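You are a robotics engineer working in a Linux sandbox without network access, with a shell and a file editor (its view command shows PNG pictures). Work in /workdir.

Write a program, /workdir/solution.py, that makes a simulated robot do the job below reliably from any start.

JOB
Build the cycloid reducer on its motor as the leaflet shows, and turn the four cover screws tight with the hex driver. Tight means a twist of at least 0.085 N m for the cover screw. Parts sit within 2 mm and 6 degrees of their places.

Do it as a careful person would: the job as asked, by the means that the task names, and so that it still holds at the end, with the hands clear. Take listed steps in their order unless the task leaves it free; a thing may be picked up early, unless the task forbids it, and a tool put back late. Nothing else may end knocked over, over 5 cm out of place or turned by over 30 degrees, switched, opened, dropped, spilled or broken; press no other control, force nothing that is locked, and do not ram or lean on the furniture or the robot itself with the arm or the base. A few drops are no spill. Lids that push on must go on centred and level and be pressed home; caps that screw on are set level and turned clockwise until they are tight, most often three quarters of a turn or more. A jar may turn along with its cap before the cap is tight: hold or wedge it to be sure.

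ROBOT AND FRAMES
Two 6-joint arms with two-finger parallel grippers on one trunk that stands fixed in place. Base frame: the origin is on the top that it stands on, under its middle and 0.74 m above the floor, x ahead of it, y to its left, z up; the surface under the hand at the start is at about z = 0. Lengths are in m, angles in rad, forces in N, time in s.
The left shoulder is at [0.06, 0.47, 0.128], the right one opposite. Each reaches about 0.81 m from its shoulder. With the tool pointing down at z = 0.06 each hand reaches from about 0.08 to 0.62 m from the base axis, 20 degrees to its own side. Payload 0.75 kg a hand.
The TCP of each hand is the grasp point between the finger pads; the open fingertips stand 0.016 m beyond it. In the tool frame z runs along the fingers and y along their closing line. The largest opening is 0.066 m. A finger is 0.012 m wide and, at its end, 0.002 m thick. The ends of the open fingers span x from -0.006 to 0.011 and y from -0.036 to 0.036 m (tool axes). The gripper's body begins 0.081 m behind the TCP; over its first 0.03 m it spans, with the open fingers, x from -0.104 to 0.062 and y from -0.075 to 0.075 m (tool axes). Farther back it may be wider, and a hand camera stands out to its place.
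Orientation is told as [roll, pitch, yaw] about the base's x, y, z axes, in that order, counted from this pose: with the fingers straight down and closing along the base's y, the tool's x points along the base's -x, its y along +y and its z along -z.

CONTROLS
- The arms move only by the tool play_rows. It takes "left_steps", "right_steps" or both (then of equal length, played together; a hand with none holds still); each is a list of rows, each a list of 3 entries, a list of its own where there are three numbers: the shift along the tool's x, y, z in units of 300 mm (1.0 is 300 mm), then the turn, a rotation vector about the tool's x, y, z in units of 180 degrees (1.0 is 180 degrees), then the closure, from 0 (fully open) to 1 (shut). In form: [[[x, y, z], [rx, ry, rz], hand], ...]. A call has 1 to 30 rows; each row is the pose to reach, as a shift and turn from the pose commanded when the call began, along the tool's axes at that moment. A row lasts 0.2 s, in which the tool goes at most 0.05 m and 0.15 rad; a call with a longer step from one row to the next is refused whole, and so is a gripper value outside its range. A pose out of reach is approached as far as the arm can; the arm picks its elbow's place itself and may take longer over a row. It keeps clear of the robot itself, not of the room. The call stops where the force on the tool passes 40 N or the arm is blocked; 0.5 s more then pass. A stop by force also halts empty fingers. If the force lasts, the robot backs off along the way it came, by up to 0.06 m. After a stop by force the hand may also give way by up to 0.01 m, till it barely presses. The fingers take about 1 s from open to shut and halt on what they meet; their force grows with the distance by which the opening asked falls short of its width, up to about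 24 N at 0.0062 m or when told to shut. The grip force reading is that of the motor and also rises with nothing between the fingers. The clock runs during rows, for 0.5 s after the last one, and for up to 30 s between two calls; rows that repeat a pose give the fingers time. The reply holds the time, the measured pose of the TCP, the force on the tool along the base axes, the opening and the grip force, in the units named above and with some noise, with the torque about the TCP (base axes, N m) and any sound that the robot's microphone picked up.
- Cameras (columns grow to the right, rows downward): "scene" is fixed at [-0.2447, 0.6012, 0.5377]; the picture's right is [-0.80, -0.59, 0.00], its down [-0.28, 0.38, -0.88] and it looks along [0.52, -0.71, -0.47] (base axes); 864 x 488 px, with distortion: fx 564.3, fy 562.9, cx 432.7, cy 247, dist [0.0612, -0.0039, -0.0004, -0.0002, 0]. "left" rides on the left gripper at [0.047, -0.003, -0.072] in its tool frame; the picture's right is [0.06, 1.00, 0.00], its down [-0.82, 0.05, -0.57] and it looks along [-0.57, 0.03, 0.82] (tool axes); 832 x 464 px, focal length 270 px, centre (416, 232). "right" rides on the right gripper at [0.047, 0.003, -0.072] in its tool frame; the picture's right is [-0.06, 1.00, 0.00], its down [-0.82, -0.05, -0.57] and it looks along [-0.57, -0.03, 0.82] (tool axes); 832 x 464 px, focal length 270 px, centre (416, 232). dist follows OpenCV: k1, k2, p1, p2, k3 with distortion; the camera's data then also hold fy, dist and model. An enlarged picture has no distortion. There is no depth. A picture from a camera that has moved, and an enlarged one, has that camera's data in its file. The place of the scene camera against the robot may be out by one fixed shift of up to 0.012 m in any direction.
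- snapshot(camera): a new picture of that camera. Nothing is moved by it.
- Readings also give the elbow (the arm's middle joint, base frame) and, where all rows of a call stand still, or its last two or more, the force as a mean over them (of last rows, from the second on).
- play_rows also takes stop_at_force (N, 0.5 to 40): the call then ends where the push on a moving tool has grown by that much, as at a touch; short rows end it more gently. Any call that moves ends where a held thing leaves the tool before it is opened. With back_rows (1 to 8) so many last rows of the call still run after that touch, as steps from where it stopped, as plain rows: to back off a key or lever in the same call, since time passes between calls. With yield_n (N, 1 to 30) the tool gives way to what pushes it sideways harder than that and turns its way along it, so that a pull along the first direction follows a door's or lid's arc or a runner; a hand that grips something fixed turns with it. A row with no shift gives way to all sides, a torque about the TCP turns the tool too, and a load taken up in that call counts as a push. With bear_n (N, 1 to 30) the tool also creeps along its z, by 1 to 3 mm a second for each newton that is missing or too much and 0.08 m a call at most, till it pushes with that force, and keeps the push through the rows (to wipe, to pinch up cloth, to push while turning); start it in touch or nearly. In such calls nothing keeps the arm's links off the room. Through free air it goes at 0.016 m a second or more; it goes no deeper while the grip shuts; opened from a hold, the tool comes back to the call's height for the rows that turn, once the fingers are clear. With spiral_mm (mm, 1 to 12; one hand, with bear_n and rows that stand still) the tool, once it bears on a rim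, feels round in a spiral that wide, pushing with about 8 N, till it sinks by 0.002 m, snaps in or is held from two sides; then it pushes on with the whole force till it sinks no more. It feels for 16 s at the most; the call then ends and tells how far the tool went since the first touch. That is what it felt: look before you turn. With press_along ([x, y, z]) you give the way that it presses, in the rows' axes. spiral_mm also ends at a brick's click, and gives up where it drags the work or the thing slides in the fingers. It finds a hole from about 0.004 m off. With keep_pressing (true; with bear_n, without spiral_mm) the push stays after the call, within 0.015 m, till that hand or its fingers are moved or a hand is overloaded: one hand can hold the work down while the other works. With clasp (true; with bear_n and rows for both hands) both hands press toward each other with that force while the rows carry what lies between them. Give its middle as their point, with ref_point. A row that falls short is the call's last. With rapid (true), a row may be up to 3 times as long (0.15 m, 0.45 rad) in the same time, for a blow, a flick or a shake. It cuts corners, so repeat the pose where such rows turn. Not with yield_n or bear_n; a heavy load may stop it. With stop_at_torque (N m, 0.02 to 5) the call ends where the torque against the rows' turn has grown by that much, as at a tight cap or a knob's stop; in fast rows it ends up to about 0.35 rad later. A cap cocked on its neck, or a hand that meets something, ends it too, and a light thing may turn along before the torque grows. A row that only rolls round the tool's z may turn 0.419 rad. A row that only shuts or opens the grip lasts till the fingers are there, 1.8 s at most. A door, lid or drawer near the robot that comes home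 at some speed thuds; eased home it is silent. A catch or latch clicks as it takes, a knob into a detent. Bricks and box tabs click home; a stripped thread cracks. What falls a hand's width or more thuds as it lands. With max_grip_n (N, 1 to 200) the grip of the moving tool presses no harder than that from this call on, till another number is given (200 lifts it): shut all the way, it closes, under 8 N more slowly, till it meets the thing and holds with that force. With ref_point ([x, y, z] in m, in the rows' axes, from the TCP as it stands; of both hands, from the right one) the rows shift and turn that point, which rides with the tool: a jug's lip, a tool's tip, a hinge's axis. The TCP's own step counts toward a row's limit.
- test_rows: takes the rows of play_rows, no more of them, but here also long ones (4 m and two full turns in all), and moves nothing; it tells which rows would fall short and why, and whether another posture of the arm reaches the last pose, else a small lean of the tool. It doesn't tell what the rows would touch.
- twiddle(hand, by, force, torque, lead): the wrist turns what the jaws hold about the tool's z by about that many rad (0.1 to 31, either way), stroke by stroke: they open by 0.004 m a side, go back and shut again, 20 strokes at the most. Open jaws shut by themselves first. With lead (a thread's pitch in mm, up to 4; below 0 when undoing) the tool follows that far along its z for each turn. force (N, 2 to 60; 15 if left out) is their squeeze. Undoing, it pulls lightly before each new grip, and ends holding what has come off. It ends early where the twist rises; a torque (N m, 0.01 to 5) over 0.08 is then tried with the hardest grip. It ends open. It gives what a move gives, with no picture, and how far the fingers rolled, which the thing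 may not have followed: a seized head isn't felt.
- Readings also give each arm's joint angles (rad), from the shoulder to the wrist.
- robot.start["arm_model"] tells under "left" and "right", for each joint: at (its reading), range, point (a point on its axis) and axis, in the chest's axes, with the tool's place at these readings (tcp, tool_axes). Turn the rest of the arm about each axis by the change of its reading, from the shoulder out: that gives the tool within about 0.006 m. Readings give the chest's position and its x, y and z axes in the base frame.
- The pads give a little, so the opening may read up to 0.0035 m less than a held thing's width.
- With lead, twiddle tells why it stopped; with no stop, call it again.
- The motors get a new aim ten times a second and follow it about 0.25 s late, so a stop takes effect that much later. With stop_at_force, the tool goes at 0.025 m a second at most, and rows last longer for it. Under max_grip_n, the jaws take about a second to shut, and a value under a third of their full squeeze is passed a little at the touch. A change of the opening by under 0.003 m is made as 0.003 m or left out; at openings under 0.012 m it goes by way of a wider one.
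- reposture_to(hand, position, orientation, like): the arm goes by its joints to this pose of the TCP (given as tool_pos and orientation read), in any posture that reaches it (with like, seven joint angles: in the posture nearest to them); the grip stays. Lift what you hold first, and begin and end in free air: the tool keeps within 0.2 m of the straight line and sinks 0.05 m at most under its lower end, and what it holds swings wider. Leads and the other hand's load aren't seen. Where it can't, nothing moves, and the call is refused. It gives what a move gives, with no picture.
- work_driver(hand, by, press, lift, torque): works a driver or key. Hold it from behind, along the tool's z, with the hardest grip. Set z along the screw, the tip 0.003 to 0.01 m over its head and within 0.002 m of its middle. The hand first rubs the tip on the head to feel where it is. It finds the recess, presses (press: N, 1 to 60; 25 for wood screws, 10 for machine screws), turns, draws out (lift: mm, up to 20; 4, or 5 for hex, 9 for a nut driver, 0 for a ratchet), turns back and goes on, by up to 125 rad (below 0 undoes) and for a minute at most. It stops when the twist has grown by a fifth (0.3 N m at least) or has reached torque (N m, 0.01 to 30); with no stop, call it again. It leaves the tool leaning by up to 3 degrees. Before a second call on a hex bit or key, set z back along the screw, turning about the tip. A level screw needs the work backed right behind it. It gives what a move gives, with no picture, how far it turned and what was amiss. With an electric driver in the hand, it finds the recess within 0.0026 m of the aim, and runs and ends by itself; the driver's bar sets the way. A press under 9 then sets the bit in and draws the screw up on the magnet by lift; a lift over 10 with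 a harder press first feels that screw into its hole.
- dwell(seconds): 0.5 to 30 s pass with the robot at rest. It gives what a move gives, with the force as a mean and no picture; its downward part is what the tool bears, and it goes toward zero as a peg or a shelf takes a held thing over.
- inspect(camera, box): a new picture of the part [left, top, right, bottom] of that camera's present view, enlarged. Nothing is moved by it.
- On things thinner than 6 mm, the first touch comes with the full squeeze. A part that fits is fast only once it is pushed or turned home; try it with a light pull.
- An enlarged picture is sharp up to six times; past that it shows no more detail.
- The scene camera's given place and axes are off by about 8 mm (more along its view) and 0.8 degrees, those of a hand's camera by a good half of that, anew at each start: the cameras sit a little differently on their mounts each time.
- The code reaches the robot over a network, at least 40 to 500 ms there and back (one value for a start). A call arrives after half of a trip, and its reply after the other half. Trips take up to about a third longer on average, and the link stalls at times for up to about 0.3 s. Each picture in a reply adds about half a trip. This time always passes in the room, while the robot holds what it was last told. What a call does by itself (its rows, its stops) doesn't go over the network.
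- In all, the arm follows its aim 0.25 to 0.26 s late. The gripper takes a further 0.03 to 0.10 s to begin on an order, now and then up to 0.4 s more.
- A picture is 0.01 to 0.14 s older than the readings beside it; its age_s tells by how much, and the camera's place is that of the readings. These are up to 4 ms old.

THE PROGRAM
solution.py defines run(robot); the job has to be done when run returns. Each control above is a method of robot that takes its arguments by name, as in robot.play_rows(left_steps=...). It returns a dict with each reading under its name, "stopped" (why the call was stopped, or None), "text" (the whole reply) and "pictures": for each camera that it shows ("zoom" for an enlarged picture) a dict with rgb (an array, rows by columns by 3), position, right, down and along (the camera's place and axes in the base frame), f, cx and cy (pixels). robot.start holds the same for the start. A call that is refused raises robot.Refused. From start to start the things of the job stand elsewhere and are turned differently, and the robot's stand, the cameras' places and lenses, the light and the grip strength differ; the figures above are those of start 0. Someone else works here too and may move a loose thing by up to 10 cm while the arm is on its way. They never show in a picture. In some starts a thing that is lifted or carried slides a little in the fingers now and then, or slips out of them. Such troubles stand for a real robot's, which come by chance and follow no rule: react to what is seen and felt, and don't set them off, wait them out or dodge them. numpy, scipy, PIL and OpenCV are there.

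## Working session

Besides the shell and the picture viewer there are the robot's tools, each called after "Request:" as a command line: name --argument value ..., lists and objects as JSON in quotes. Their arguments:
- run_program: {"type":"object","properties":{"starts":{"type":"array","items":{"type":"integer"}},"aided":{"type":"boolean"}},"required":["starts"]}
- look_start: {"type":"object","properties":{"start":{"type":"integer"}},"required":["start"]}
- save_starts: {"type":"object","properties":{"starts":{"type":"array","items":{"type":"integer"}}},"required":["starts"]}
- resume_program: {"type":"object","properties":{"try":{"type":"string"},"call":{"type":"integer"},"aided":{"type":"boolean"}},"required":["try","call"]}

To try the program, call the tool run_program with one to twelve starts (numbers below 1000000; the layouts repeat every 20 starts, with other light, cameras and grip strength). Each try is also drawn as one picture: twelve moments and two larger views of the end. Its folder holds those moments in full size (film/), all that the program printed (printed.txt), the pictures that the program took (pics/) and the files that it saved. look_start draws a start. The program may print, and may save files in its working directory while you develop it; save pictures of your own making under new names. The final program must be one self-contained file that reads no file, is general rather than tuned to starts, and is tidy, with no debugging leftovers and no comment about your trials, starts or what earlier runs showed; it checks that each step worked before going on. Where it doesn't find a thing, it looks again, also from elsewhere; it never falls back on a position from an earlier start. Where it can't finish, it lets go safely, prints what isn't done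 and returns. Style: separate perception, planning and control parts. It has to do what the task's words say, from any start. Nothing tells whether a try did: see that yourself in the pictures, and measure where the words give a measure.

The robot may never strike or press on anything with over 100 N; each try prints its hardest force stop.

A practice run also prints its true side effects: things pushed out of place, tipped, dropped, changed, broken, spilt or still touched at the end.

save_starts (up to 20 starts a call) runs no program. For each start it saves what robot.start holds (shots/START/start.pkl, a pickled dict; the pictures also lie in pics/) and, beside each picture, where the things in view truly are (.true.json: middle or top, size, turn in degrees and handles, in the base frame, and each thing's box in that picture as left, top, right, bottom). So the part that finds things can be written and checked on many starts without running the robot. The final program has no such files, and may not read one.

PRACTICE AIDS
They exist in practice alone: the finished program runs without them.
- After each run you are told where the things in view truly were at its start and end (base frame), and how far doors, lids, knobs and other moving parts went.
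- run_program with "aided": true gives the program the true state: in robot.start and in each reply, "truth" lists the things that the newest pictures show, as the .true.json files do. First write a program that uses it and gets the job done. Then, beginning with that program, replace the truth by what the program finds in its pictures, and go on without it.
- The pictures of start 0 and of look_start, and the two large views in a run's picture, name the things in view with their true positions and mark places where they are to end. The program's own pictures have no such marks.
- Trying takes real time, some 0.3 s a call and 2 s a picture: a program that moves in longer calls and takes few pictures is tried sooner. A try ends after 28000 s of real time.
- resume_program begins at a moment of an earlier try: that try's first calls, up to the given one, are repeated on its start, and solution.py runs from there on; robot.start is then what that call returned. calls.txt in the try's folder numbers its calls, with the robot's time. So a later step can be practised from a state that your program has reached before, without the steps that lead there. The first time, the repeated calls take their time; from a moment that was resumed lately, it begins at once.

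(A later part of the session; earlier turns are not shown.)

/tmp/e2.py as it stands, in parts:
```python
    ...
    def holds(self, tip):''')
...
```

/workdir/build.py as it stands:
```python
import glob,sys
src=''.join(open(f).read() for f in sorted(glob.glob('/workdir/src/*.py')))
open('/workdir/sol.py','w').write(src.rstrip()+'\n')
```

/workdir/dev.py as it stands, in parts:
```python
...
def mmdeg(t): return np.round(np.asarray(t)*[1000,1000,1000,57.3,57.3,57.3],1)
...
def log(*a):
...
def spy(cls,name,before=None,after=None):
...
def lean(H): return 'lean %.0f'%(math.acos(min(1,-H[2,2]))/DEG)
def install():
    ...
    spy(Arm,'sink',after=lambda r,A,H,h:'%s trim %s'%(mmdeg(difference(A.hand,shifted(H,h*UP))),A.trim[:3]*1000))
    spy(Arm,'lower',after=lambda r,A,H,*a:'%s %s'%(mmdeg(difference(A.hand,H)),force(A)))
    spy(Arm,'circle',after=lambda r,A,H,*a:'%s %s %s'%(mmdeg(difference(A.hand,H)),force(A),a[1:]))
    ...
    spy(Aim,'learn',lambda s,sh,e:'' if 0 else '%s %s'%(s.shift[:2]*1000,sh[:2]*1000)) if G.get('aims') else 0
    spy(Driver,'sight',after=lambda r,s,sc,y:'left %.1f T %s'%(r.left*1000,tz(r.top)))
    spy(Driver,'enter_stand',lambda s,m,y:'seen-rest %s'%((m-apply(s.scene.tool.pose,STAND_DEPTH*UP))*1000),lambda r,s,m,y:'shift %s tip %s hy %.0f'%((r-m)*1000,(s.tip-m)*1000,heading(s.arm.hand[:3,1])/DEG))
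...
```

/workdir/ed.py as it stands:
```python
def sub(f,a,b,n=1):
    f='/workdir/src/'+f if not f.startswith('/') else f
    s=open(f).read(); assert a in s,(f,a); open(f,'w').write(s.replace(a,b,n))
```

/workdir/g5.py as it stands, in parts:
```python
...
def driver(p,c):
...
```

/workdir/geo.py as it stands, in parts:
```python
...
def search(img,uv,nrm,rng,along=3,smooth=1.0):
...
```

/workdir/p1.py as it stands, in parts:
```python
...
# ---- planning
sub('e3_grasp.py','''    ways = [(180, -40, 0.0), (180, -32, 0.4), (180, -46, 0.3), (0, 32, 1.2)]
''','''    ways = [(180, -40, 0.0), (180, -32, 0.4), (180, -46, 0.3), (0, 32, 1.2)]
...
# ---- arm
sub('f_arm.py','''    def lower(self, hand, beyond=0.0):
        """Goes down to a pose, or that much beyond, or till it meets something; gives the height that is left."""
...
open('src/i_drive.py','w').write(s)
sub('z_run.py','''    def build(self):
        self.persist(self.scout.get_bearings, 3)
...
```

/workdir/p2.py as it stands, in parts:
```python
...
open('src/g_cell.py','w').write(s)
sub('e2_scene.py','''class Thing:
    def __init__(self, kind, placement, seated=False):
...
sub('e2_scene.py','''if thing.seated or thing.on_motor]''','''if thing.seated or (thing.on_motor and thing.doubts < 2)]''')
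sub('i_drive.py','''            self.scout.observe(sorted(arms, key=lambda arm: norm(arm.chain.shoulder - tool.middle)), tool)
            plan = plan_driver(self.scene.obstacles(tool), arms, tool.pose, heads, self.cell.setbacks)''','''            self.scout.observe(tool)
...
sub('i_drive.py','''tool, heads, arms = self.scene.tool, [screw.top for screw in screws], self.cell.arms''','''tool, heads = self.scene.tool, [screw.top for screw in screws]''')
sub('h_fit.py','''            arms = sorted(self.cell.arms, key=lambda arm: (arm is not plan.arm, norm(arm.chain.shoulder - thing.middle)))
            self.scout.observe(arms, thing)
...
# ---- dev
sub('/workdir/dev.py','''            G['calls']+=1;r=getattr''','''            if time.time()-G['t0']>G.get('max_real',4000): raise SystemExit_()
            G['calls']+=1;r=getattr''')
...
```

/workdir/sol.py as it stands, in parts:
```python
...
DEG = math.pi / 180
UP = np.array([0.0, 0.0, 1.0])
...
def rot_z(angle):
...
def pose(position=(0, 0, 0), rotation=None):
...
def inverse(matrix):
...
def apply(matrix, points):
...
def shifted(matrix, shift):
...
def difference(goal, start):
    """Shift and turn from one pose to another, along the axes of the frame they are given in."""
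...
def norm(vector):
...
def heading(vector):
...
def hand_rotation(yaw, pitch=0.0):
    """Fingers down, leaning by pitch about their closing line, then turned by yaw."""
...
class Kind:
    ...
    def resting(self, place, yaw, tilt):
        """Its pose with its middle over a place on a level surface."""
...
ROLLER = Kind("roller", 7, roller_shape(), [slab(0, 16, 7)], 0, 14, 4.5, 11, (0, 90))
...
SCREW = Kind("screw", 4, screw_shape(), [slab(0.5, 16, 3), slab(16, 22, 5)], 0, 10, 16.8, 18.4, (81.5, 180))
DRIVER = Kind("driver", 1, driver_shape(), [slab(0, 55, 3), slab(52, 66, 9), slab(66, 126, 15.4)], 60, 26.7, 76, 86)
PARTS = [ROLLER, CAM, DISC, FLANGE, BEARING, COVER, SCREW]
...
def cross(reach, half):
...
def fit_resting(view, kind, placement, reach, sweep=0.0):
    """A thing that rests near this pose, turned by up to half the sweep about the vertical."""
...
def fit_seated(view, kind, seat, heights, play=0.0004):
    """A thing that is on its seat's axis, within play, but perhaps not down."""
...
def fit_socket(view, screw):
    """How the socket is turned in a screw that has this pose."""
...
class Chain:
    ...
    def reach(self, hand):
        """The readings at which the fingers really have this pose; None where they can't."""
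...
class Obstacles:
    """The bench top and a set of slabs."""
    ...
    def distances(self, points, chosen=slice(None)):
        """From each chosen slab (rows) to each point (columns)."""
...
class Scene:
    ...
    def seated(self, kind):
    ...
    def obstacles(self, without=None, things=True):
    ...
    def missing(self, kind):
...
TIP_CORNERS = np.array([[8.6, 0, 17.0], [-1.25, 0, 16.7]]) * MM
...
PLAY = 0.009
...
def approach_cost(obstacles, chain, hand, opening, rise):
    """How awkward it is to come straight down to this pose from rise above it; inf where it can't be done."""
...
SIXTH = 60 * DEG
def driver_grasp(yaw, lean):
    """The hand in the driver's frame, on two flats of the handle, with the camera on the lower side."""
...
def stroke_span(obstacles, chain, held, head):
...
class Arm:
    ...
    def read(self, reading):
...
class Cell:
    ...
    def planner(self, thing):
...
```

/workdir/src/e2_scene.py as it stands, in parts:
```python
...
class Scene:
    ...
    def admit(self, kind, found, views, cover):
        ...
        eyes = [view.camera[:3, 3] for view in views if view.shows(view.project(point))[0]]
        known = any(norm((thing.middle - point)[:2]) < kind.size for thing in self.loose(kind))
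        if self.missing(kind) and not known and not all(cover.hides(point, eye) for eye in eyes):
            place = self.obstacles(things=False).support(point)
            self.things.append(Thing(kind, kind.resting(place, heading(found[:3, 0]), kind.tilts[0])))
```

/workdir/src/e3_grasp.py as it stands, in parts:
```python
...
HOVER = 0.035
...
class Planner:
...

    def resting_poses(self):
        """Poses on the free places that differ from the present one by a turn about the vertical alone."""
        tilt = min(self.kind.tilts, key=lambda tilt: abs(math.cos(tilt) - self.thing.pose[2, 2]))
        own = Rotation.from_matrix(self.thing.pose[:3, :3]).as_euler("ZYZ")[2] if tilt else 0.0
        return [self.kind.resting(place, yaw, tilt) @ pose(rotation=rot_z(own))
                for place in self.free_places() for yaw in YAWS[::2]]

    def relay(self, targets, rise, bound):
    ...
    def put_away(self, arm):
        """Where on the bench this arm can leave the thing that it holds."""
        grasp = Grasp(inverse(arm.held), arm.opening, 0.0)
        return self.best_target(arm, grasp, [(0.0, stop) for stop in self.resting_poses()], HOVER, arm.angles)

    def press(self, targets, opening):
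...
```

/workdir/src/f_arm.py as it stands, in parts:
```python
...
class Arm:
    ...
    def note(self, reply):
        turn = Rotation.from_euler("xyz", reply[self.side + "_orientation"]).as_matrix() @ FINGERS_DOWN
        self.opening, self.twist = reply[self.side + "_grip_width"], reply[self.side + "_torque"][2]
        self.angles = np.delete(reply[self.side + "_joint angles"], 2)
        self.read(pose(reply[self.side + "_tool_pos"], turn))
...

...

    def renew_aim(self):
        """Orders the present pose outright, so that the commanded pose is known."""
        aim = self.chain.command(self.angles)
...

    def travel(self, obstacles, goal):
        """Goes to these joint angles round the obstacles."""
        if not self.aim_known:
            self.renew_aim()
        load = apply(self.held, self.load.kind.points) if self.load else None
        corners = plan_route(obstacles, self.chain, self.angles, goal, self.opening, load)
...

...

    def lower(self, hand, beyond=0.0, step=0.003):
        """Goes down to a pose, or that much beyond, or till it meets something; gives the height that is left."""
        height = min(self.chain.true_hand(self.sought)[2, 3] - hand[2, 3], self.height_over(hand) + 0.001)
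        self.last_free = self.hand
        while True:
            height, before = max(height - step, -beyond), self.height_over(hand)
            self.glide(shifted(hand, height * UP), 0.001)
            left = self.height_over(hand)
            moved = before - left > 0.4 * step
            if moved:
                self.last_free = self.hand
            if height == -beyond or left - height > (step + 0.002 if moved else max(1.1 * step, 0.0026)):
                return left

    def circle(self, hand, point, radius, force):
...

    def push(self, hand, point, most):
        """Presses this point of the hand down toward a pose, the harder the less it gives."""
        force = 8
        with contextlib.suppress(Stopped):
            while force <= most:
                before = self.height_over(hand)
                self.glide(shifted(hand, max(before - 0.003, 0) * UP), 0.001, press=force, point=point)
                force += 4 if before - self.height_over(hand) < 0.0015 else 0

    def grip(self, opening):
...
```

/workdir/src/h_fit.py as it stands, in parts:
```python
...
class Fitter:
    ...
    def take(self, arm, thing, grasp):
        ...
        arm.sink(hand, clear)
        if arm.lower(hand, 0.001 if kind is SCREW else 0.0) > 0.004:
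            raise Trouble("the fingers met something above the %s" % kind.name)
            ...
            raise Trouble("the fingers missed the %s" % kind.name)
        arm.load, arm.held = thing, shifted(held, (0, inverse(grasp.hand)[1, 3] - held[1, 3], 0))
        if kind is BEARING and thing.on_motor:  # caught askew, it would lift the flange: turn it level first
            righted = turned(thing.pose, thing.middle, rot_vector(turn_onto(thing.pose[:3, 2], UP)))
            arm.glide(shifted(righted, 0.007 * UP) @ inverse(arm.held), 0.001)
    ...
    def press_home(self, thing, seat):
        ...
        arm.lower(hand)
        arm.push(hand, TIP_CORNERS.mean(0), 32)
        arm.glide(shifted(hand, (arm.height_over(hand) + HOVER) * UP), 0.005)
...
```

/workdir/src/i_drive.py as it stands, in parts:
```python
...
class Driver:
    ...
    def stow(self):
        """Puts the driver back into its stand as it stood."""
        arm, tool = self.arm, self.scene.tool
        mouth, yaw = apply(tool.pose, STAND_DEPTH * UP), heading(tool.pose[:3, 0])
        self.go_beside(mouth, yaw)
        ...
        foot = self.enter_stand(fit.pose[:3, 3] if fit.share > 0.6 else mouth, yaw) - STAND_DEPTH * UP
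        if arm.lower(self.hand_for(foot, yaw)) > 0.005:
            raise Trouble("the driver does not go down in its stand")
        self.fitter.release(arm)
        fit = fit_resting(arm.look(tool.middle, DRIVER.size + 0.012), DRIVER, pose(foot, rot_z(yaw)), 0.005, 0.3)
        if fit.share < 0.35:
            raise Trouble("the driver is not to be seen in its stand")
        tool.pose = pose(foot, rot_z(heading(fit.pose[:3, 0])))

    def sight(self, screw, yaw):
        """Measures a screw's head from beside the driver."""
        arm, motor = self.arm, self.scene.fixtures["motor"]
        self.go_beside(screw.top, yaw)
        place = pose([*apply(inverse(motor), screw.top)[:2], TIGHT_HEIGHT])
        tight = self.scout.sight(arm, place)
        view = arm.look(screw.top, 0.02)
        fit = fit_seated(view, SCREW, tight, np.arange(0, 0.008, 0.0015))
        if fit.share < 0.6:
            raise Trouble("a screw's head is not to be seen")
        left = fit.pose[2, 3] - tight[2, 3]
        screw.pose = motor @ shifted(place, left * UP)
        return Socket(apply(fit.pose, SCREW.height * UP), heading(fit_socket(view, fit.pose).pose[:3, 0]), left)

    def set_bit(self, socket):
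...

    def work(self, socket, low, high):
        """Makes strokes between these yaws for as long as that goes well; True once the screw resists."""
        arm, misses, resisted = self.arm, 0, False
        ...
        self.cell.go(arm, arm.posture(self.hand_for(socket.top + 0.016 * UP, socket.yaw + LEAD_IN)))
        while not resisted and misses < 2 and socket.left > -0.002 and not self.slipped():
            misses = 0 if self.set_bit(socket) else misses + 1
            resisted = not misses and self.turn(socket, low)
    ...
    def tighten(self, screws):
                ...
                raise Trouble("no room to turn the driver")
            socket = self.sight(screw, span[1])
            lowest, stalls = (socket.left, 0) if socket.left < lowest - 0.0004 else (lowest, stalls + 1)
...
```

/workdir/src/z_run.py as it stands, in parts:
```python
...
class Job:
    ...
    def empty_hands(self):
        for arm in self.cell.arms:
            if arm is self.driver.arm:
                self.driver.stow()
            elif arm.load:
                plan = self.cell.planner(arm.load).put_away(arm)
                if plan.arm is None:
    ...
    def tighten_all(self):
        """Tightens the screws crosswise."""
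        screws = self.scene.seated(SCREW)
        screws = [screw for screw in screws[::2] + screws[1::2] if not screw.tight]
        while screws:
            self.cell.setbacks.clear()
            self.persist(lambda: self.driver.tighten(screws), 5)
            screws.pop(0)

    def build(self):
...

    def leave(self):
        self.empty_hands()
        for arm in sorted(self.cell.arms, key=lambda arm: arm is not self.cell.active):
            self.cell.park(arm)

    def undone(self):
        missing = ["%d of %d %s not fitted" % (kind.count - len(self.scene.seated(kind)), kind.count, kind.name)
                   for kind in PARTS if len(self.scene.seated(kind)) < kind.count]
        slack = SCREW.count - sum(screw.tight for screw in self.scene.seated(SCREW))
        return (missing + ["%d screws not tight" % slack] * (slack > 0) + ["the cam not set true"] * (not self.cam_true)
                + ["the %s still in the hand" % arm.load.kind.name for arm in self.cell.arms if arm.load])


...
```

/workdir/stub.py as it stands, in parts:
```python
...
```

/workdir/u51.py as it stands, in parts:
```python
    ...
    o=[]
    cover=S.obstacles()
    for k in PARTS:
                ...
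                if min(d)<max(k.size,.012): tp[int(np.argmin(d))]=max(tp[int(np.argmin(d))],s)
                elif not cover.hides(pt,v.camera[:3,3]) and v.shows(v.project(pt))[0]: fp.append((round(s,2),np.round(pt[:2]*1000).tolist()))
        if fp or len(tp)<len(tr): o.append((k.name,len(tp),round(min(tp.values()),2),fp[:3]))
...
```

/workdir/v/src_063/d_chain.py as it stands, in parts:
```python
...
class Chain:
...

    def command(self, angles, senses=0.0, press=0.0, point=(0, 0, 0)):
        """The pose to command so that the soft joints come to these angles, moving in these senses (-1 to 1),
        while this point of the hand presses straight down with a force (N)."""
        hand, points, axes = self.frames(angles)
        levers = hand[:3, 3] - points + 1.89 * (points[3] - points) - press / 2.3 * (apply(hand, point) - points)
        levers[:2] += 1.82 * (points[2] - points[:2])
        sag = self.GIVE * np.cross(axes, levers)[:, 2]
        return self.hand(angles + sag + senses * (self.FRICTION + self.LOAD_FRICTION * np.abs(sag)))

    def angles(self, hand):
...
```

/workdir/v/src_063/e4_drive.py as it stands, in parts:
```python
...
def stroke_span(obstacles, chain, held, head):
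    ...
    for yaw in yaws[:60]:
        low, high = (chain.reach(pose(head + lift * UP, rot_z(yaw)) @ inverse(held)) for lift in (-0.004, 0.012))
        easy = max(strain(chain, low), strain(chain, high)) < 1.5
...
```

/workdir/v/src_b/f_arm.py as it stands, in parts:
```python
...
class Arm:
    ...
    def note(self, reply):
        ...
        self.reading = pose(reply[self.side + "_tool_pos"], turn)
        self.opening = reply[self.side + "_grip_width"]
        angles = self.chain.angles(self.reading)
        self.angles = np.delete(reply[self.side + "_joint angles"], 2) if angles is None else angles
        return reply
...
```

View /workdir/v/a.png

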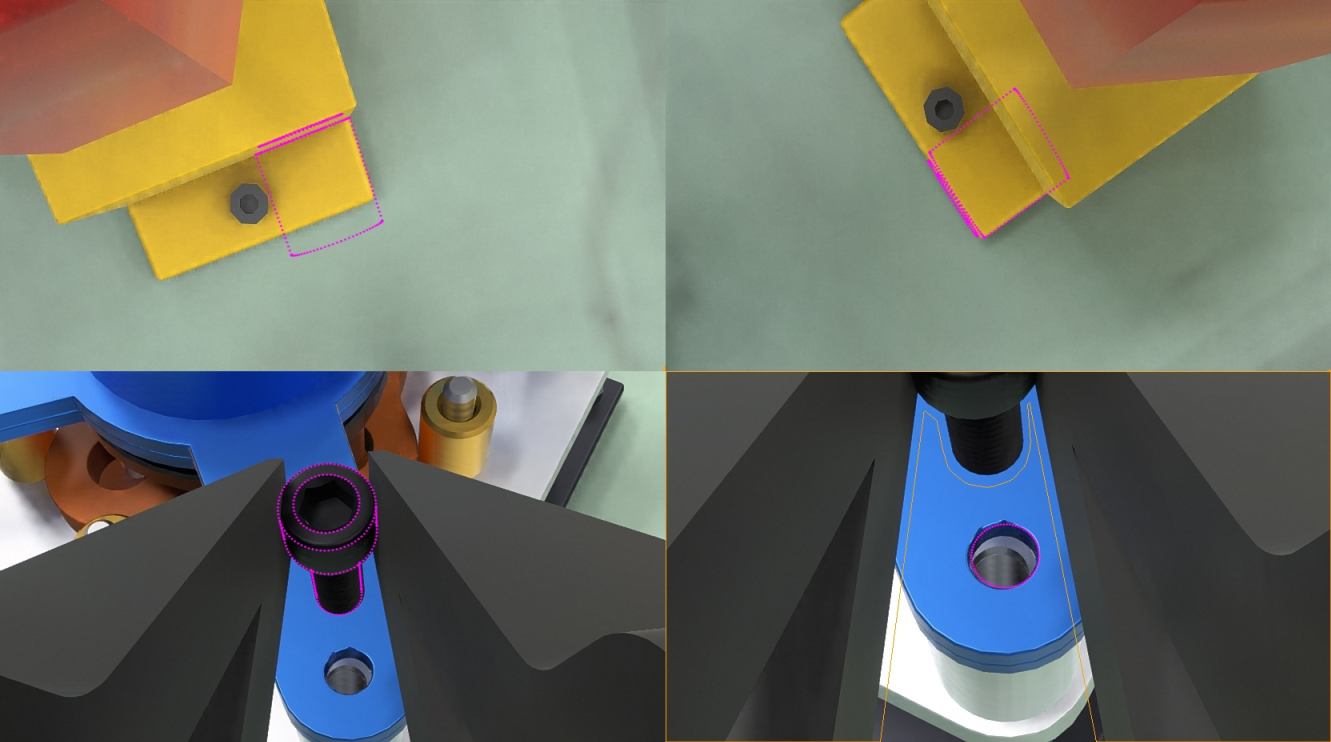

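```bash
cd /workdir && sed -n 269,312p runs/073_start156/log.txt | cut -c1-170; cat > u54.py <<'E'
from dev import *
np.set_printoptions(precision=2)
job,_=pickle.load(open('runs/073_start156/state_726.pkl','rb'));S=job.scene;tool=S.tool
name,a,kw,P,tr=pickle.load(open(sorted(__import__('glob').glob('runs/073_start156/fits/*resting_driver.pkl'))[0],'rb'));tool.pose=P
ob=S.obstacles(tool);heads=[s.top for s in S.seated(SCREW)];print(np.array(heads)*1000)
for arm in job.cell.arms:
  for ln in (15,24,30,35,39,45):
    hands=[driver_grasp(k*SIXTH,ln*DEG) for k in range(6)]
    c=[approach_cost(ob,arm.chain,tool.pose@h,DRIVER.width+PLAY,.07) for h in hands];h=hands[np.argmin(c)]
    sp=[stroke_span(ob,arm.chain,inverse(h),x) for x in heads]
    print(arm.side,ln,np.array(c),arm.chain.reach(tool.pose@h),[s and round((s[1]-s[0])/DEG) for s in sp])
E
python3 u54.py
```

```text
[726 1407s] tighten ===== 4 left
[730 1420s]  114_fallen_driver 0.66/608 [ 1.4 -0.8 -0.1 -0.2 -0.2 -0.4] true-err [-21.3  -4.2  -0.1] tilt 0 0.1s
[730 1420s]  take left driver at [ 314. -159.   67.] lean 39 cost 0.0
[734 1432s]   115_resting_driver 0.76/291 [ 1.9  0.7 -0.4  0.2  0.1  0. ] true-err [-19.5  -3.5  -0.5] tilt 0 0.1s
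[737 1438s]   sink -> [-0.8  0.2  3.5  0.2  0.1  0.1] trim [ 0.2 -0.7 -1.3]
[746 1454s]   lower -> [-0.1 -0.7 33.8 -0.3 -0.1 -0.1] F[0.9, -2.4, 1.2]
[746 1454s] TROUBLE Trouble('the fingers met something above the driver')
[747 1456s] tighten ===== 4 left
[750 1465s]  116_fallen_driver 0.69/594 [-1.8 -0.4  0.6 -0.2 -0.   0. ] true-err [-21.3  -3.9   0.1] tilt 0 0.1s
[750 1465s]  take left driver at [ 314. -159.   67.] lean 39 cost 0.0
[753 1476s]   117_resting_driver 0.73/286 [ 1.6  0.6 -0.7  0.2  0.   0.2] true-err [-19.7  -3.3  -0.6] tilt 0 0.1s
[756 1482s]   sink -> [ 1.4 -0.3 -1.2  0.3 -0.2 -0.1] trim [0.1 0.3 3.5]
[770 1506s]   lower -> [ 1.   1.1 18.8 -0.3 -0.1  0.1] F[1.3, -6.0, 3.3]
[770 1506s] TROUBLE Trouble('the fingers met something above the driver')
[771 1508s] tighten ===== 4 left
[774 1518s]  118_fallen_driver 0.69/599 [-1.6 -0.6  0.7 -0.2 -0.1 -0.1] true-err [-21.3  -3.9   0.2] tilt 0 0.1s
[774 1518s]  take left driver at [ 314. -159.   67.] lean 39 cost 0.0
[777 1528s]   119_resting_driver 0.78/285 [ 1.6  0.4 -0.6  0.2  0.1  0. ] true-err [-19.6  -3.5  -0.5] tilt 0 0.1s
[780 1534s]   sink -> [-1.  -0.7  0.9 -0.3  0.2 -0.2] trim [-1.1 -0.5  0.9]
[792 1554s]   lower -> [ 0.2  0.3 26.4 -0.2 -0.2 -0.1] F[-4.9, 12.7, -0.5]
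[792 1554s] TROUBLE Trouble('the fingers met something above the driver')
[793 1556s] tighten ===== 4 left
[796 1566s]  120_fallen_driver 0.67/608 [-1.8 -0.5  0.3 -0.2 -0.  -0. ] true-err [-21.4  -4.   -0.1] tilt 0 0.1s
[796 1566s]  take right driver at [ 314. -159.   67.] lean 30 cost 0.0
[799 1574s]   121_resting_driver 0.61/544 [ 0.2  0.6  0.8 -0.  -0.  -0.7] true-err [-21.2  -3.3   0.6] tilt 0 0.1s
[802 1579s]   sink -> [ 0.6  0.3 -1.2 -0.3 -0.1 -0.2] trim [ 1.1 -0.4  0.7]
[822 1612s]   lower -> [-0.8 -1.4  0.7 -0.4  0.2 -0.3] F[-0.9, -0.3, 0.2]
[824 1617s]  take -> w 26.1
[825 1617s]  122_held_driver 0.71/651 [ 0.6  0.7 -0.1 -0.2 -2.   0.3] true-err [-21.6  -2.7   0.3] tilt 1 0.1s
[828 1626s]   123_held_driver 0.67/652 [ 0.5  0.3 -1.9 -0.4 -1.5 -1.2]  0.1s
[829 1626s]   124_assembly 0.64/1597 [ 0.   0.1  0.7 -0.1  0.1 -0.1]  0.3s
[830 1626s]   125_seated_screw 0.79/193 [-0.2  0.1  6.3 -0.4 -0.1  0. ] true-err [-18.7  -4.    0.7] tilt 0 0.1s
[830 1626s]  sight -> left 6.3 T []
[835 1638s]  peck yaw 130 ([]) aim [0. 0.] poised [-0.7 -1.1] tip [ 0.3 -0.8 -3.8] in left 6.3 T [] held [-2.  -0.8 -1.9 -0.3  1.5 -1.1] Q0.07 hy 159
[836 1640s]  turn -> 88 tip [-0.8 -0.4 -3.5]  0.10
[838 1645s]  126_held_driver 0.62/651 [-0.2  0.8 -0.1  0.9 -0.1  0.7]  0.1s
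[842 1653s]  peck yaw 152 ([]) aim [ 0.  -0.2] poised [ 1.1 -0.1] tip [ 0.2  0.  -3.5] in left 6.2 T [] held [-1.3 -2.5 -2.  -1.2  1.2 -0.4] Q0.17 hy 180
[843 1656s]  turn -> 88 tip [ 0.  -0.4 -4. ]  0.12
[845 1660s]  127_held_driver 0.68/649 [ 0.   0.2  0.1  1.   0.2 -0.2]  0.1s
[849 1668s]  peck yaw 152 ([]) aim [ 0.  -0.2] poised [-0.2  0.7] tip [ 0.7 -0.1 -3.7] in left 6.0 T [] held [-0.6 -3.6 -1.9 -2.1  0.7 -0.7] Q0.12 hy 180
[850 1671s]  turn -> 88 tip [ 0.6  0.1 -4.1]  0.12
[852 1675s]  128_held_driver 0.69/646 [-0.   0.   0.1  0.9  0.2 -0. ]  0.1s
[852 1675s] TROUBLE Trouble("a pose is beyond the right arm's reach")
[853 1679s] tighten ===== 4 left
[[403.54  13.81 105.  ]
 [300.54 118.8  105.  ]
 [404.53 117.81 105.  ]
 [299.54  14.81 105.  ]]
left 15 [inf inf inf inf inf inf] None [None, 245, 185, 125]
left 24 [inf inf inf inf inf inf] None [65, 245, 185, 125]
left 30 [inf inf inf inf inf inf] None [65, 245, 185, 125]
left 35 [inf inf inf inf inf inf] None [65, 185, 185, 125]
left 39 [ inf  inf  inf  inf  inf 0.93] [ 1.2   0.85  0.84 -0.2   0.81  0.24] [65, 185, 185, 125]
left 45 [ inf  inf  inf  inf  inf 0.07] [ 1.21  0.78  1.01 -0.26  0.6   0.3 ] [125, 65, 185, 125]
right 15 [0.03 0.   0.02 0.01  inf 0.03] [ 0.86  0.14  1.9  -0.    0.83 -0.23] [None, None, None, 65]
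right 24 [0.05 0.01 0.04 0.02  inf 0.04] [ 0.85  0.07  2.03  0.07  0.62 -0.3 ] [None, None, None, 125]
right 30 [0.07 0.14 0.05 0.08  inf 0.05] [ 1.09  0.44  1.51 -0.5   1.46  2.22] [65, None, None, 125]
right 35 [0.08 0.37 0.06 0.18  inf 0.06] [ 1.11  0.48  1.48 -0.56  1.52  2.25] [65, None, None, 125]
right 39 [0.09 0.62 0.07 0.28  inf 0.07] [ 1.14  0.51  1.46 -0.61  1.57  2.27] [65, None, None, 125]
right 45 [0.11  inf 0.08 0.47  inf 0.1 ] [ 0.54  0.29  1.87  0.8   1.14 -2.  ] [65, 65, None, 125]
```

```bash
cd /workdir && python3 - <<'E'
from ed import sub
sub('d_chain.py','''    def command(self, angles, senses=0.0, press=0.0, point=(0, 0, 0)):
        """The pose to command so that the soft joints come to these angles, moving in these senses (-1 to 1),
        while this point of the hand presses straight down with a force (N)."""
        hand, points, axes = self.frames(angles)
        levers = hand[:3, 3] - points + 1.89 * (points[3] - points) - press / 2.3 * (apply(hand, point) - points)
        levers[:2] += 1.82 * (points[2] - points[:2])
        sag = self.GIVE * np.cross(axes, levers)[:, 2]
        return self.hand(angles + sag + senses * (self.FRICTION + self.LOAD_FRICTION * np.abs(sag)))
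''','''    def lags(self, angles, press=0.0, point=(0, 0, 0)):
        """By what angles the soft joints trail their command through load, and through friction,
        while this point of the hand presses straight down with a force (N)."""
        hand, points, axes = self.frames(angles)
        levers = hand[:3, 3] - points + 1.89 * (points[3] - points) - press / 2.3 * (apply(hand, point) - points)
        levers[:2] += 1.82 * (points[2] - points[:2])
        sag = self.GIVE * np.cross(axes, levers)[:, 2]
        return sag, self.FRICTION + self.LOAD_FRICTION * np.abs(sag)

    def command(self, angles, senses=0.0, press=0.0, point=(0, 0, 0)):
        """The pose to command so that the joints come to these angles, moving in these senses (-1 to 1)."""
        sag, drag = self.lags(angles, press, point)
        return self.hand(angles + sag + senses * drag)

    def backlash(self, angles):
        """How far up or down friction can hold the hand off its command."""
        hand, points, axes = self.frames(angles)
        return np.abs(np.cross(axes, hand[:3, 3] - points)[:, 2]) @ self.lags(angles)[1]
''')
E
python3 build.py; cat > u55.py <<'E'
from dev import *
np.set_printoptions(precision=2)
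c=Chain('left');print(c.backlash(np.array([1.2,0.85,0.84,-0.2,0.81,0.24]))*1000)
for side in('left',):
  c=Chain(side)
  for p in[(.3,.3,.01),(.3,.1,.01),(.32,0,.08),(.32,-.08,.08),(.37,-.03,.08),(.2,-.1,.01)]:
    o=[]
    for pitch in(0,-.6,.6):
        q=c.reach(pose(p,hand_rotation(heading(np.array(p)-c.shoulder),pitch)));o.append(None if q is None else round(c.backlash(q)*1000,1))
    print(p,o)
E
python3 u55.py; sed -i 's/elif not cover.hides(pt,v.camera\[:3,3\]) and v.shows(v.project(pt))\[0\]: fp.append((round(s,2),np.round(pt\[:2\]\*1000).tolist()))/elif not cover.hides(pt,v.camera[:3,3]) and v.shows(v.project(pt))[0]: fp.append(round(brass.distances(p[None,:3,3]+.002*UP).min()*1000))/; s/    cover=S.obstacles()/    cover=S.obstacles();brass=Obstacles(placed(RACK_SLABS,S.fixtures["rack"])+placed(STAND_SLABS,S.fixtures["stand"]));o.append([round(brass.distances(t.middle[None]*(1,1,.25)).min()*1000) for t in S.loose(ROLLER)])/; s/    for k in PARTS:\n        tr/XX/; s/fp\[:3\]/sorted(fp)[-5:]/' u51.py; python3 u51.py 2>&1 | sed 's/, (.flange.*//' | cut -c1-150
```

```text
15.162862115741602
(0.3, 0.3, 0.01) [np.float64(4.3), np.float64(4.5), np.float64(4.7)]
(0.3, 0.1, 0.01) [np.float64(7.6), np.float64(7.6), np.float64(8.4)]
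(0.32, 0, 0.08) [np.float64(10.5), np.float64(10.3), None]
(0.32, -0.08, 0.08) [None, np.float64(12.5), None]
(0.37, -0.03, 0.08) [None, np.float64(11.9), None]
(0.2, -0.1, 0.01) [np.float64(12.1), np.float64(11.8), None]
0 True max err 1.8 [[292, 464, 353, 335, 169, 223, 303], ('roller', 7, 0.98, [-2, -2, -2, -2, -2])
1 True max err 3.0 [[293, 211, 405, 427, 90, 185, 330], ('roller', 7, 1.0, [-2, -2, -2, -2, 1])
2 True max err 2.8 [[294, 424, 37, 457, 522, 113, 29], ('roller', 7, 1.0, [-2, -2, -2, -2, -2])]
3 True max err 2.5 [[332, 357, 370, 380, 496, 564, 92], ('roller', 7, 0.97, [-2, -2, -2, -2, -2])
4 True max err 3.2 [[292, 275, 417, 190, 286, 332, 326], ('roller', 7, 1.0, [-2, -2, -2, -2, -2])]
5 True max err 2.1 [[399, 461, 404, 467, 215, 535, 52], ('roller', 7, 0.99, [-2, -2, -2, -1, 1])]
6 True max err 1.8 [[346, 474, 137, 539, 439, 238, 267], ('roller', 7, 0.98, [-2, -2, 0, 2, 3])]
7 True max err 2.2 [[276, 321, 329, 403, 75, 169, 322], ('roller', 7, 0.99, [-2, -2, -2, 1, 2])
8 True max err 2.6 [[89, 241, 276, 523, 522, 334, 330], ('roller', 7, 1.0, [-2, -2, -2, -2, -2])
9 True max err 2.6 [[281, 315, 412, 458, 330, 528, 324], ('roller', 7, 0.87, [-2, -2, -2, -2, -1])]
10 True max err 3.4 [[332, 430, 288, 240, 316, 231, 526], ('roller', 7, 0.82, [-2, -2, -1, -1, 0])
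11 True max err 3.2 [[371, 299, 483, 464, 257, 271, 385], ('roller', 7, 0.99, [-2, -2, -2, -2, -2])
12 True max err 2.5 [[382, 310, 587, 109, 165, 240, 477], ('roller', 7, 0.95, [-2, -2, -2, -2, -2])]
13 True max err 2.2 [[390, 324, 161, 294, 216, 215, 251], ('roller', 7, 0.63, [-2, -2, -2, -2, -2])
14 True max err 2.7 [[49, 406, 274, 419, 357, 380, 341], ('roller', 7, 0.6, [-2, -2, -2, -2, -2])
15 True max err 1.9 [[84, 136, 486, 317, 268, 147, 328], ('roller', 7, 0.99, [-2, -2, -2, -2, -2])
16 True max err 2.6 [[159, 281, 460, 351, 501, 531, 351], ('roller', 7, 0.95, [-2, -2, -2, 2, 2])]
17 True max err 1.9 [[356, 287, 428, 544, 192, 187, 194], ('roller', 7, 0.68, [-2, -2, -2, -2, -2])]
18 True max err 2.7 [[498, 406, 163, 136, 252, 293, 394], ('roller', 7, 0.77, [-2, -2, -2, -2, 1]), ('screw', 4, 0.92, [261, 271])]
19 True max err 3.1 [[471, 272, 529, 193, 270, 291, 372], ('roller', 7, 0.96, [-2, -2, -2, -2, -2])
```

```bash
cd /workdir && grep -c "def lags" src/d_chain.py && python3 - <<'E'
from ed import sub
sub('e2_scene.py','''        known = any(norm((thing.middle - point)[:2]) < kind.size for thing in self.loose(kind))
''','''        known = any(norm((thing.middle - point)[:2]) < kind.size for thing in self.loose(kind))
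        if kind is ROLLER:  # the rack and the stand have its colour
            brass = Obstacles(placed(RACK_SLABS, self.fixtures["rack"]) + placed(STAND_SLABS, self.fixtures["stand"]))
            known |= brass.distances(found[None, :3, 3] + 0.002 * UP).min() < 0.004
''')
sub('f_arm.py','''        self.opening, self.twist = reply[self.side + "_grip_width"], reply[self.side + "_torque"][2]
''','''        self.opening = reply[self.side + "_grip_width"]
        self.upthrust, self.twist = reply[self.side + "_force"][2], reply[self.side + "_torque"][2]
''')
sub('f_arm.py','''    def renew_aim(self):
''','''    def astray(self):
        """Whether, in free air, the hand is farther off its command than its soft joints explain."""
        off = difference(self.chain.hand(self.sought), self.reading) + self.trim
        return norm(off[:3]) > 0.01 or norm(off[3:]) > 2.5 * DEG

    def renew_aim(self):
''')
sub('f_arm.py','''        if not self.aim_known:
            self.renew_aim()
''','''        if not self.aim_known or self.astray():  # an overload between calls resets the command without a word
            self.renew_aim()
''')
sub('f_arm.py','''    def lower(self, hand, beyond=0.0, step=0.003):
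        """Goes down to a pose, or that much beyond, or till it meets something; gives the height that is left."""
        height = min(self.chain.true_hand(self.sought)[2, 3] - hand[2, 3], self.height_over(hand) + 0.001)
        self.last_free = self.hand
        while True:
            height, before = max(height - step, -beyond), self.height_over(hand)
            self.glide(shifted(hand, height * UP), 0.001)
            left = self.height_over(hand)
            moved = before - left > 0.4 * step
            if moved:
                self.last_free = self.hand
            if height == -beyond or left - height > (step + 0.002 if moved else max(1.1 * step, 0.0026)):
                return left
''','''    def lower(self, hand, beyond=0.0, step=0.003, firm=False):
        """Goes down to a pose, or that much beyond, or till it meets something; gives the height that is left."""
        height = min(self.chain.true_hand(self.sought)[2, 3] - hand[2, 3], self.height_over(hand) + 0.001)
        self.last_free, leeway = self.hand, 0.35 * firm * self.chain.backlash(self.angles)
        with contextlib.suppress(Stopped):
            while height > -beyond:
                height, before = max(height - step, -beyond), self.height_over(hand)
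                self.glide(shifted(hand, height * UP), 0.001)
                moved = before - self.height_over(hand) > 0.4 * step
                if moved:
                    self.last_free = self.hand
                if self.height_over(hand) - height > leeway + (step + 0.002 if moved else max(1.1 * step, 0.0026)):
                    break
        return self.height_over(hand)
''')
sub('f_arm.py','''    def push(self, hand, point, most):
        """Presses this point of the hand down toward a pose, the harder the less it gives."""
        force = 8
        with contextlib.suppress(Stopped):
            while force <= most:
                before = self.height_over(hand)
                self.glide(shifted(hand, max(before - 0.003, 0) * UP), 0.001, press=force, point=point)
                force += 4 if before - self.height_over(hand) < 0.0015 else 0
''','''    def push(self, hand, point):
        """Presses this point of the hand down toward a pose, the harder the less it gives."""
        force, enough = 8, 35
        with contextlib.suppress(Stopped):
            while force <= enough and self.upthrust < 33:
                before = self.height_over(hand)
                self.glide(shifted(hand, max(before - 0.003, 0) * UP), 0.001, press=force, point=point)
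                if before - self.height_over(hand) < 0.0015:
                    force += 3
                elif self.height_over(hand) < 0.002:
                    enough = min(force + 12, enough)
''')
sub('h_fit.py','arm.push(hand, TIP_CORNERS.mean(0), 32)','arm.push(hand, TIP_CORNERS.mean(0))')
sub('h_fit.py','if arm.lower(hand, 0.001 if kind is SCREW else 0.0) > 0.004:','if arm.lower(hand, 0.001 if kind is SCREW else 0.0, firm=True) > 0.004:')
sub('i_drive.py','if arm.lower(self.hand_for(foot, yaw)) > 0.005:','if arm.lower(self.hand_for(foot, yaw), firm=True) > 0.005:')
sub('e4_drive.py','for lift in (-0.004, 0.012))','for lift in (-0.004, 0.016))')
sub('i_drive.py','''    def sight(self, screw, yaw):
        """Measures a screw's head from beside the driver."""
        arm, motor = self.arm, self.scene.fixtures["motor"]
        self.go_beside(screw.top, yaw)
        place = pose([*apply(inverse(motor), screw.top)[:2], TIGHT_HEIGHT])
        tight = self.scout.sight(arm, place)
        view = arm.look(screw.top, 0.02)
        fit = fit_seated(view, SCREW, tight, np.arange(0, 0.008, 0.0015))
        if fit.share < 0.6:
            raise Trouble("a screw's head is not to be seen")
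        left = fit.pose[2, 3] - tight[2, 3]
        screw.pose = motor @ shifted(place, left * UP)
        return Socket(apply(fit.pose, SCREW.height * UP), heading(fit_socket(view, fit.pose).pose[:3, 0]), left)
''','''    def sight(self, screw, low, high):
        """Measures a screw's head from beside the driver, with this at one yaw after another if need be."""
        arm, motor = self.arm, self.scene.fixtures["motor"]
        place = pose([*apply(inverse(motor), screw.top)[:2], TIGHT_HEIGHT])
        for yaw, least in zip(np.linspace(high, low, 4), (0.6, 0.55, 0.5, 0.45)):
            self.go_beside(screw.top, yaw)
            tight = self.scout.sight(arm, place)
            view = arm.look(screw.top, 0.02)
            fit = fit_seated(view, SCREW, tight, np.arange(0, 0.008, 0.0015))
            if fit.share > least:
                left = fit.pose[2, 3] - tight[2, 3]
                screw.pose = motor @ shifted(place, left * UP)
                return Socket(apply(fit.pose, SCREW.height * UP), heading(fit_socket(view, fit.pose).pose[:3, 0]), left)
        raise Trouble("a screw's head is not to be seen")
''')
sub('i_drive.py','socket = self.sight(screw, span[1])','socket = self.sight(screw, *span)')
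sub('i_drive.py','''        while not resisted and misses < 2 and socket.left > -0.002 and not self.slipped():
''','''        while not resisted and misses < 2 and socket.left > -0.002 and not self.slipped() and self.reaches(socket, low, high):
''')
sub('i_drive.py','''    def work(self, socket, low, high):
''','''    def reaches(self, socket, low, high):
        """Whether the arm is long enough for the next stroke, as the driver lies in the hand by now."""
        chain, ends = self.arm.chain, (self.hand_for(socket.top + 0.016 * UP, yaw) for yaw in (low, high + LEAD_IN))
        return all(angles is not None and angles[2] > chain.BEND + 0.2 for angles in map(chain.reach, ends))

    def work(self, socket, low, high):
''')
sub('z_run.py','''        """Tightens the screws crosswise."""
        screws = self.scene.seated(SCREW)
        screws = [screw for screw in screws[::2] + screws[1::2] if not screw.tight]
        while screws:
            self.cell.setbacks.clear()
            self.persist(lambda: self.driver.tighten(screws), 5)
            screws.pop(0)
''','''        """Tightens the screws crosswise, and comes back to those that gave too much trouble."""
        screws = self.scene.seated(SCREW)
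        screws = screws[::2] + screws[1::2]
        for screw in screws * 2:
            if not screw.tight:
                others = [other for other in screws if other is not screw and not other.tight]
                self.cell.setbacks.clear()
                with contextlib.suppress(Trouble):
                    self.persist(lambda: self.driver.tighten([screw, *others]), 5)
''')
sub('/workdir/dev.py',"spy(Driver,'sight',after=lambda r,s,sc,y:","spy(Driver,'sight',after=lambda r,s,sc,*y:")
sub('/workdir/dev.py',"spy(Arm,'lower',after=lambda r,A,H,*a:","spy(Arm,'renew_aim',lambda A:'known %s %s'%(A.aim_known,mmdeg(difference(A.chain.hand(A.sought),A.reading)+A.trim)))\n    spy(Arm,'lower',after=lambda r,A,H,*a,**k:")
E
python3 build.py; python3 u54.py | tail -12 | cut -c1-140; grep -h "sink ->" runs/073_start1{41,43,46,48,52,56}/log.txt | python3 -c "
import sys,re,numpy as np
v=[]
for l in sys.stdin:
    a,b=[np.array(x.split(),float) for x in re.findall(r'\[([-0-9. ]+)\]',l.split('sink')[1])]
    v.append((np.linalg.norm(b-a[:3]),np.linalg.norm(a[3:])))
v=np.array(v);print(len(v),np.percentile(v,[50,90,99,100],axis=0).T)"
```

```text
1
left 15 [inf inf inf inf inf inf] None [None, 245, 185, 125]
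left 24 [inf inf inf inf inf inf] None [65, 245, 185, 125]
left 30 [inf inf inf inf inf inf] None [65, 245, 185, 125]
left 35 [inf inf inf inf inf inf] None [65, 185, 185, 125]
left 39 [ inf  inf  inf  inf  inf 0.93] [ 1.2   0.85  0.84 -0.2   0.81  0.24] [65, 185, 185, 125]
left 45 [ inf  inf  inf  inf  inf 0.07] [ 1.21  0.78  1.01 -0.26  0.6   0.3 ] [125, 65, 185, 125]
right 15 [0.03 0.   0.02 0.01  inf 0.03] [ 0.86  0.14  1.9  -0.    0.83 -0.23] [None, None, None, 65]
right 24 [0.05 0.01 0.04 0.02  inf 0.04] [ 0.85  0.07  2.03  0.07  0.62 -0.3 ] [None, None, None, 125]
right 30 [0.07 0.14 0.05 0.08  inf 0.05] [ 1.09  0.44  1.51 -0.5   1.46  2.22] [65, None, None, 125]
right 35 [0.08 0.37 0.06 0.18  inf 0.06] [ 1.11  0.48  1.48 -0.56  1.52  2.25] [65, None, None, 125]
right 39 [0.09 0.62 0.07 0.28  inf 0.07] [ 1.14  0.51  1.46 -0.61  1.57  2.27] [65, None, None, 125]
right 45 [0.11  inf 0.08 0.47  inf 0.1 ] [ 0.54  0.29  1.87  0.8   1.14 -2.  ] [65, 65, None, 125]
243 [[1.63095064 3.94907045 5.77937724 8.1111035 ]
 [0.2236068  0.42426407 0.59770021 1.02469508]]
```

```bash
cd /workdir && sed -i 's/angles\[2\] > chain.BEND + 0.2 for/angles[2] > chain.BEND + 0.12 for/' src/i_drive.py && python3 build.py; grep -l "left the tool" runs/*/log.txt runs/*/printed.txt 2>/dev/null | head; grep -h -B6 "left the tool" runs/*/log.txt | cut -c1-160 | head -40; grep -c "take [lr]" runs/*/log.txt | awk -F: '{s+=$2} END{print s" takes"}'
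```

```text
runs/026_start1/printed.txt
566 takes
```

```bash
cd /workdir && python3 - <<'E'
from ed import sub
sub('e3_grasp.py','''    def resting_poses(self):
        """Poses on the free places that differ from the present one by a turn about the vertical alone."""
        tilt = min(self.kind.tilts, key=lambda tilt: abs(math.cos(tilt) - self.thing.pose[2, 2]))
        own = Rotation.from_matrix(self.thing.pose[:3, :3]).as_euler("ZYZ")[2] if tilt else 0.0
        return [self.kind.resting(place, yaw, tilt) @ pose(rotation=rot_z(own))
                for place in self.free_places() for yaw in YAWS[::2]]
''','''    def bench_poses(self, tilt, spin):
        """Poses on the free places, at this tilt and turned by spin about the thing's own axis."""
        return [self.kind.resting(place, yaw, tilt) @ pose(rotation=rot_z(spin))
                for place in self.free_places() for yaw in YAWS[::2]]

    def resting_poses(self):
        """Poses on the free places that differ from the present one by a turn about the vertical alone."""
        tilt = min(self.kind.tilts, key=lambda tilt: abs(math.cos(tilt) - self.thing.pose[2, 2]))
        return self.bench_poses(tilt, -heading(-self.thing.pose[2]) if 0.1 < tilt < 3.0 else 0.0)
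''')
sub('e3_grasp.py','''        """Where on the bench this arm can leave the thing that it holds."""
        grasp = Grasp(inverse(arm.held), arm.opening, 0.0)
        return self.best_target(arm, grasp, [(0.0, stop) for stop in self.resting_poses()], HOVER, arm.angles)
''','''        """Where on the bench this arm can leave the thing that it holds: the driver as flat as the hand allows."""
        grasp = Grasp(inverse(arm.held), arm.opening, 0.0)
        if self.kind is DRIVER:
            stops = [(0.3 * slope, stop) for slope in range(0, 40, 6)
                     for stop in self.bench_poses((90 - slope) * DEG, -heading(grasp.hand[:3, 2]))]
        else:
            stops = [(0.0, stop) for stop in self.resting_poses()]
        return self.best_target(arm, grasp, stops, HOVER, arm.angles)
''')
sub('z_run.py','''            if arm is self.driver.arm:
                self.driver.stow()
            elif arm.load:
''','''            if arm.load:
''')
sub('z_run.py','''    def leave(self):
        self.empty_hands()
        for arm in sorted(self.cell.arms, key=lambda arm: arm is not self.cell.active):
            self.cell.park(arm)
''','''    def park_both(self):
        for arm in sorted(self.cell.arms, key=lambda arm: arm is not self.cell.active):
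            self.cell.park(arm)

    def leave(self):
        """Puts the driver into its stand and anything that is still held on the bench, and draws the arms back."""
        for step in (self.driver.stow, self.empty_hands, self.park_both):
            with contextlib.suppress(Trouble):
                self.persist(step, 4)
''')
sub('z_run.py','''    with contextlib.suppress(Trouble):
        job.persist(job.leave, 4)
''','''    job.leave()
''')
sub('z_run.py','''        missing = ["%d of %d %s not fitted" % (kind.count - len(self.scene.seated(kind)), kind.count, kind.name)
                   for kind in PARTS if len(self.scene.seated(kind)) < kind.count]
        slack = SCREW.count - sum(screw.tight for screw in self.scene.seated(SCREW))
        return (missing + ["%d screws not tight" % slack] * (slack > 0) + ["the cam not set true"] * (not self.cam_true)
                + ["the %s still in the hand" % arm.load.kind.name for arm in self.cell.arms if arm.load])
''','''        missing = {kind: kind.count - len(self.scene.seated(kind)) for kind in PARTS}
        faults = ["%s: %d of %d not fitted" % (kind.name, count, kind.count) for kind, count in missing.items() if count]
        slack = SCREW.count - sum(screw.tight for screw in self.scene.seated(SCREW))
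        if slack:
            faults.append("screw: %d of %d not tight" % (slack, SCREW.count))
        if not self.cam_true:
            faults.append("the cam is not known to be set true")
        if self.scene.tool and not self.scene.tool.seated:
            faults.append("the driver is not back in its stand")
        return faults + ["the %s is still in the hand" % arm.load.kind.name for arm in self.cell.arms if arm.load]
''')
sub('i_drive.py','''        """Puts the driver back into its stand as it stood."""
        arm, tool = self.arm, self.scene.tool
''','''        """Puts the driver, if it is held, back into its stand as it stood."""
        arm, tool = self.arm, self.scene.tool
        if not arm:
            return
''')
sub('i_drive.py','''        tool.pose = pose(foot, rot_z(heading(fit.pose[:3, 0])))
''','''        tool.pose, tool.seated = pose(foot, rot_z(heading(fit.pose[:3, 0]))), True
''')
sub('i_drive.py','''        self.fitter.release(arm)
        fit = fit_resting(arm.look(tool.middle''','''        self.fitter.release(arm)
        tool.pose = pose(foot, rot_z(yaw))
        fit = fit_resting(arm.look(tool.middle''')
sub('i_drive.py','DRIVER, pose(foot, rot_z(yaw)), 0.005, 0.3)','DRIVER, tool.pose, 0.005, 0.3)')
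sub('h_fit.py','''        arm.load, arm.held = thing, shifted(held, (0, inverse(grasp.hand)[1, 3] - held[1, 3], 0))
''','''        arm.load, arm.held = thing, shifted(held, (0, inverse(grasp.hand)[1, 3] - held[1, 3], 0))
        thing.seated = False
''')
E
python3 build.py; cat > u56.py <<'E'
from dev import *
import warnings
for _ in range(3):
    R=SCREW.resting(np.zeros(3),np.random.rand()*6,81.5*DEG)@pose(rotation=rot_z(np.random.rand()*6));print(Rotation.from_matrix(R[:3,:3]).as_euler('ZYZ')[2],-heading(-R[2]))
Arm.lens_shift=np.zeros(3)
for f in('runs/073_start140/state_937.pkl','runs/073_start156/state_1190.pkl'):
    job,_=pickle.load(open(f,'rb'));A=job.driver.arm;t0=time.time()
    p=job.cell.planner(A.load).put_away(A);print(p.cost,p.target[:3,3]*1000,math.acos(p.target[2,2])/DEG,lean(p.target@p.grasp.hand),time.time()-t0)
E
python3 u56.py
```

```text
-2.91234963234332 -2.91234963234332
0.9853363277699303 0.9853363277699302
0.19709887998273 0.19709887998273
7.426408252001394 [349.8 168.8   2.7] 66.0 lean 53 0.23582744598388672
5.496459974397634 [  70.  -261.9    2.9] 72.0 lean 47 0.24549603462219238
```

```bash
cd /workdir && cp stub.py solution.py && cat > rep.py <<'E'
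import sys,glob,re
for d in sorted(glob.glob('runs/%s_start*'%sys.argv[1]),key=lambda d:int(d.split('start')[1])):
    L=open(d+'/log.txt').read().split('\n');pk=[l for l in L if 'peck' in l]
    t=[l.split(']')[0].split()[1] for l in L if 'tighten =====' in l]
    print('##',d[5:],'L%d'%(int(d.split('start')[1])%20),'pecks %d/%d'%(sum(' in ' in l for l in pk),len(pk)),'stows',sum('stow' in l for l in L),'tighten at',t[:1],open(d+'/printed.txt').read().strip().split('\n')[-2:])
    for l in L:
        if re.search('TROUBLE|Traceback|Error|force on the tool|heard|left the tool|renew_aim known True',l): print('   ',l[:150])
E
```

```text
(no output)
```

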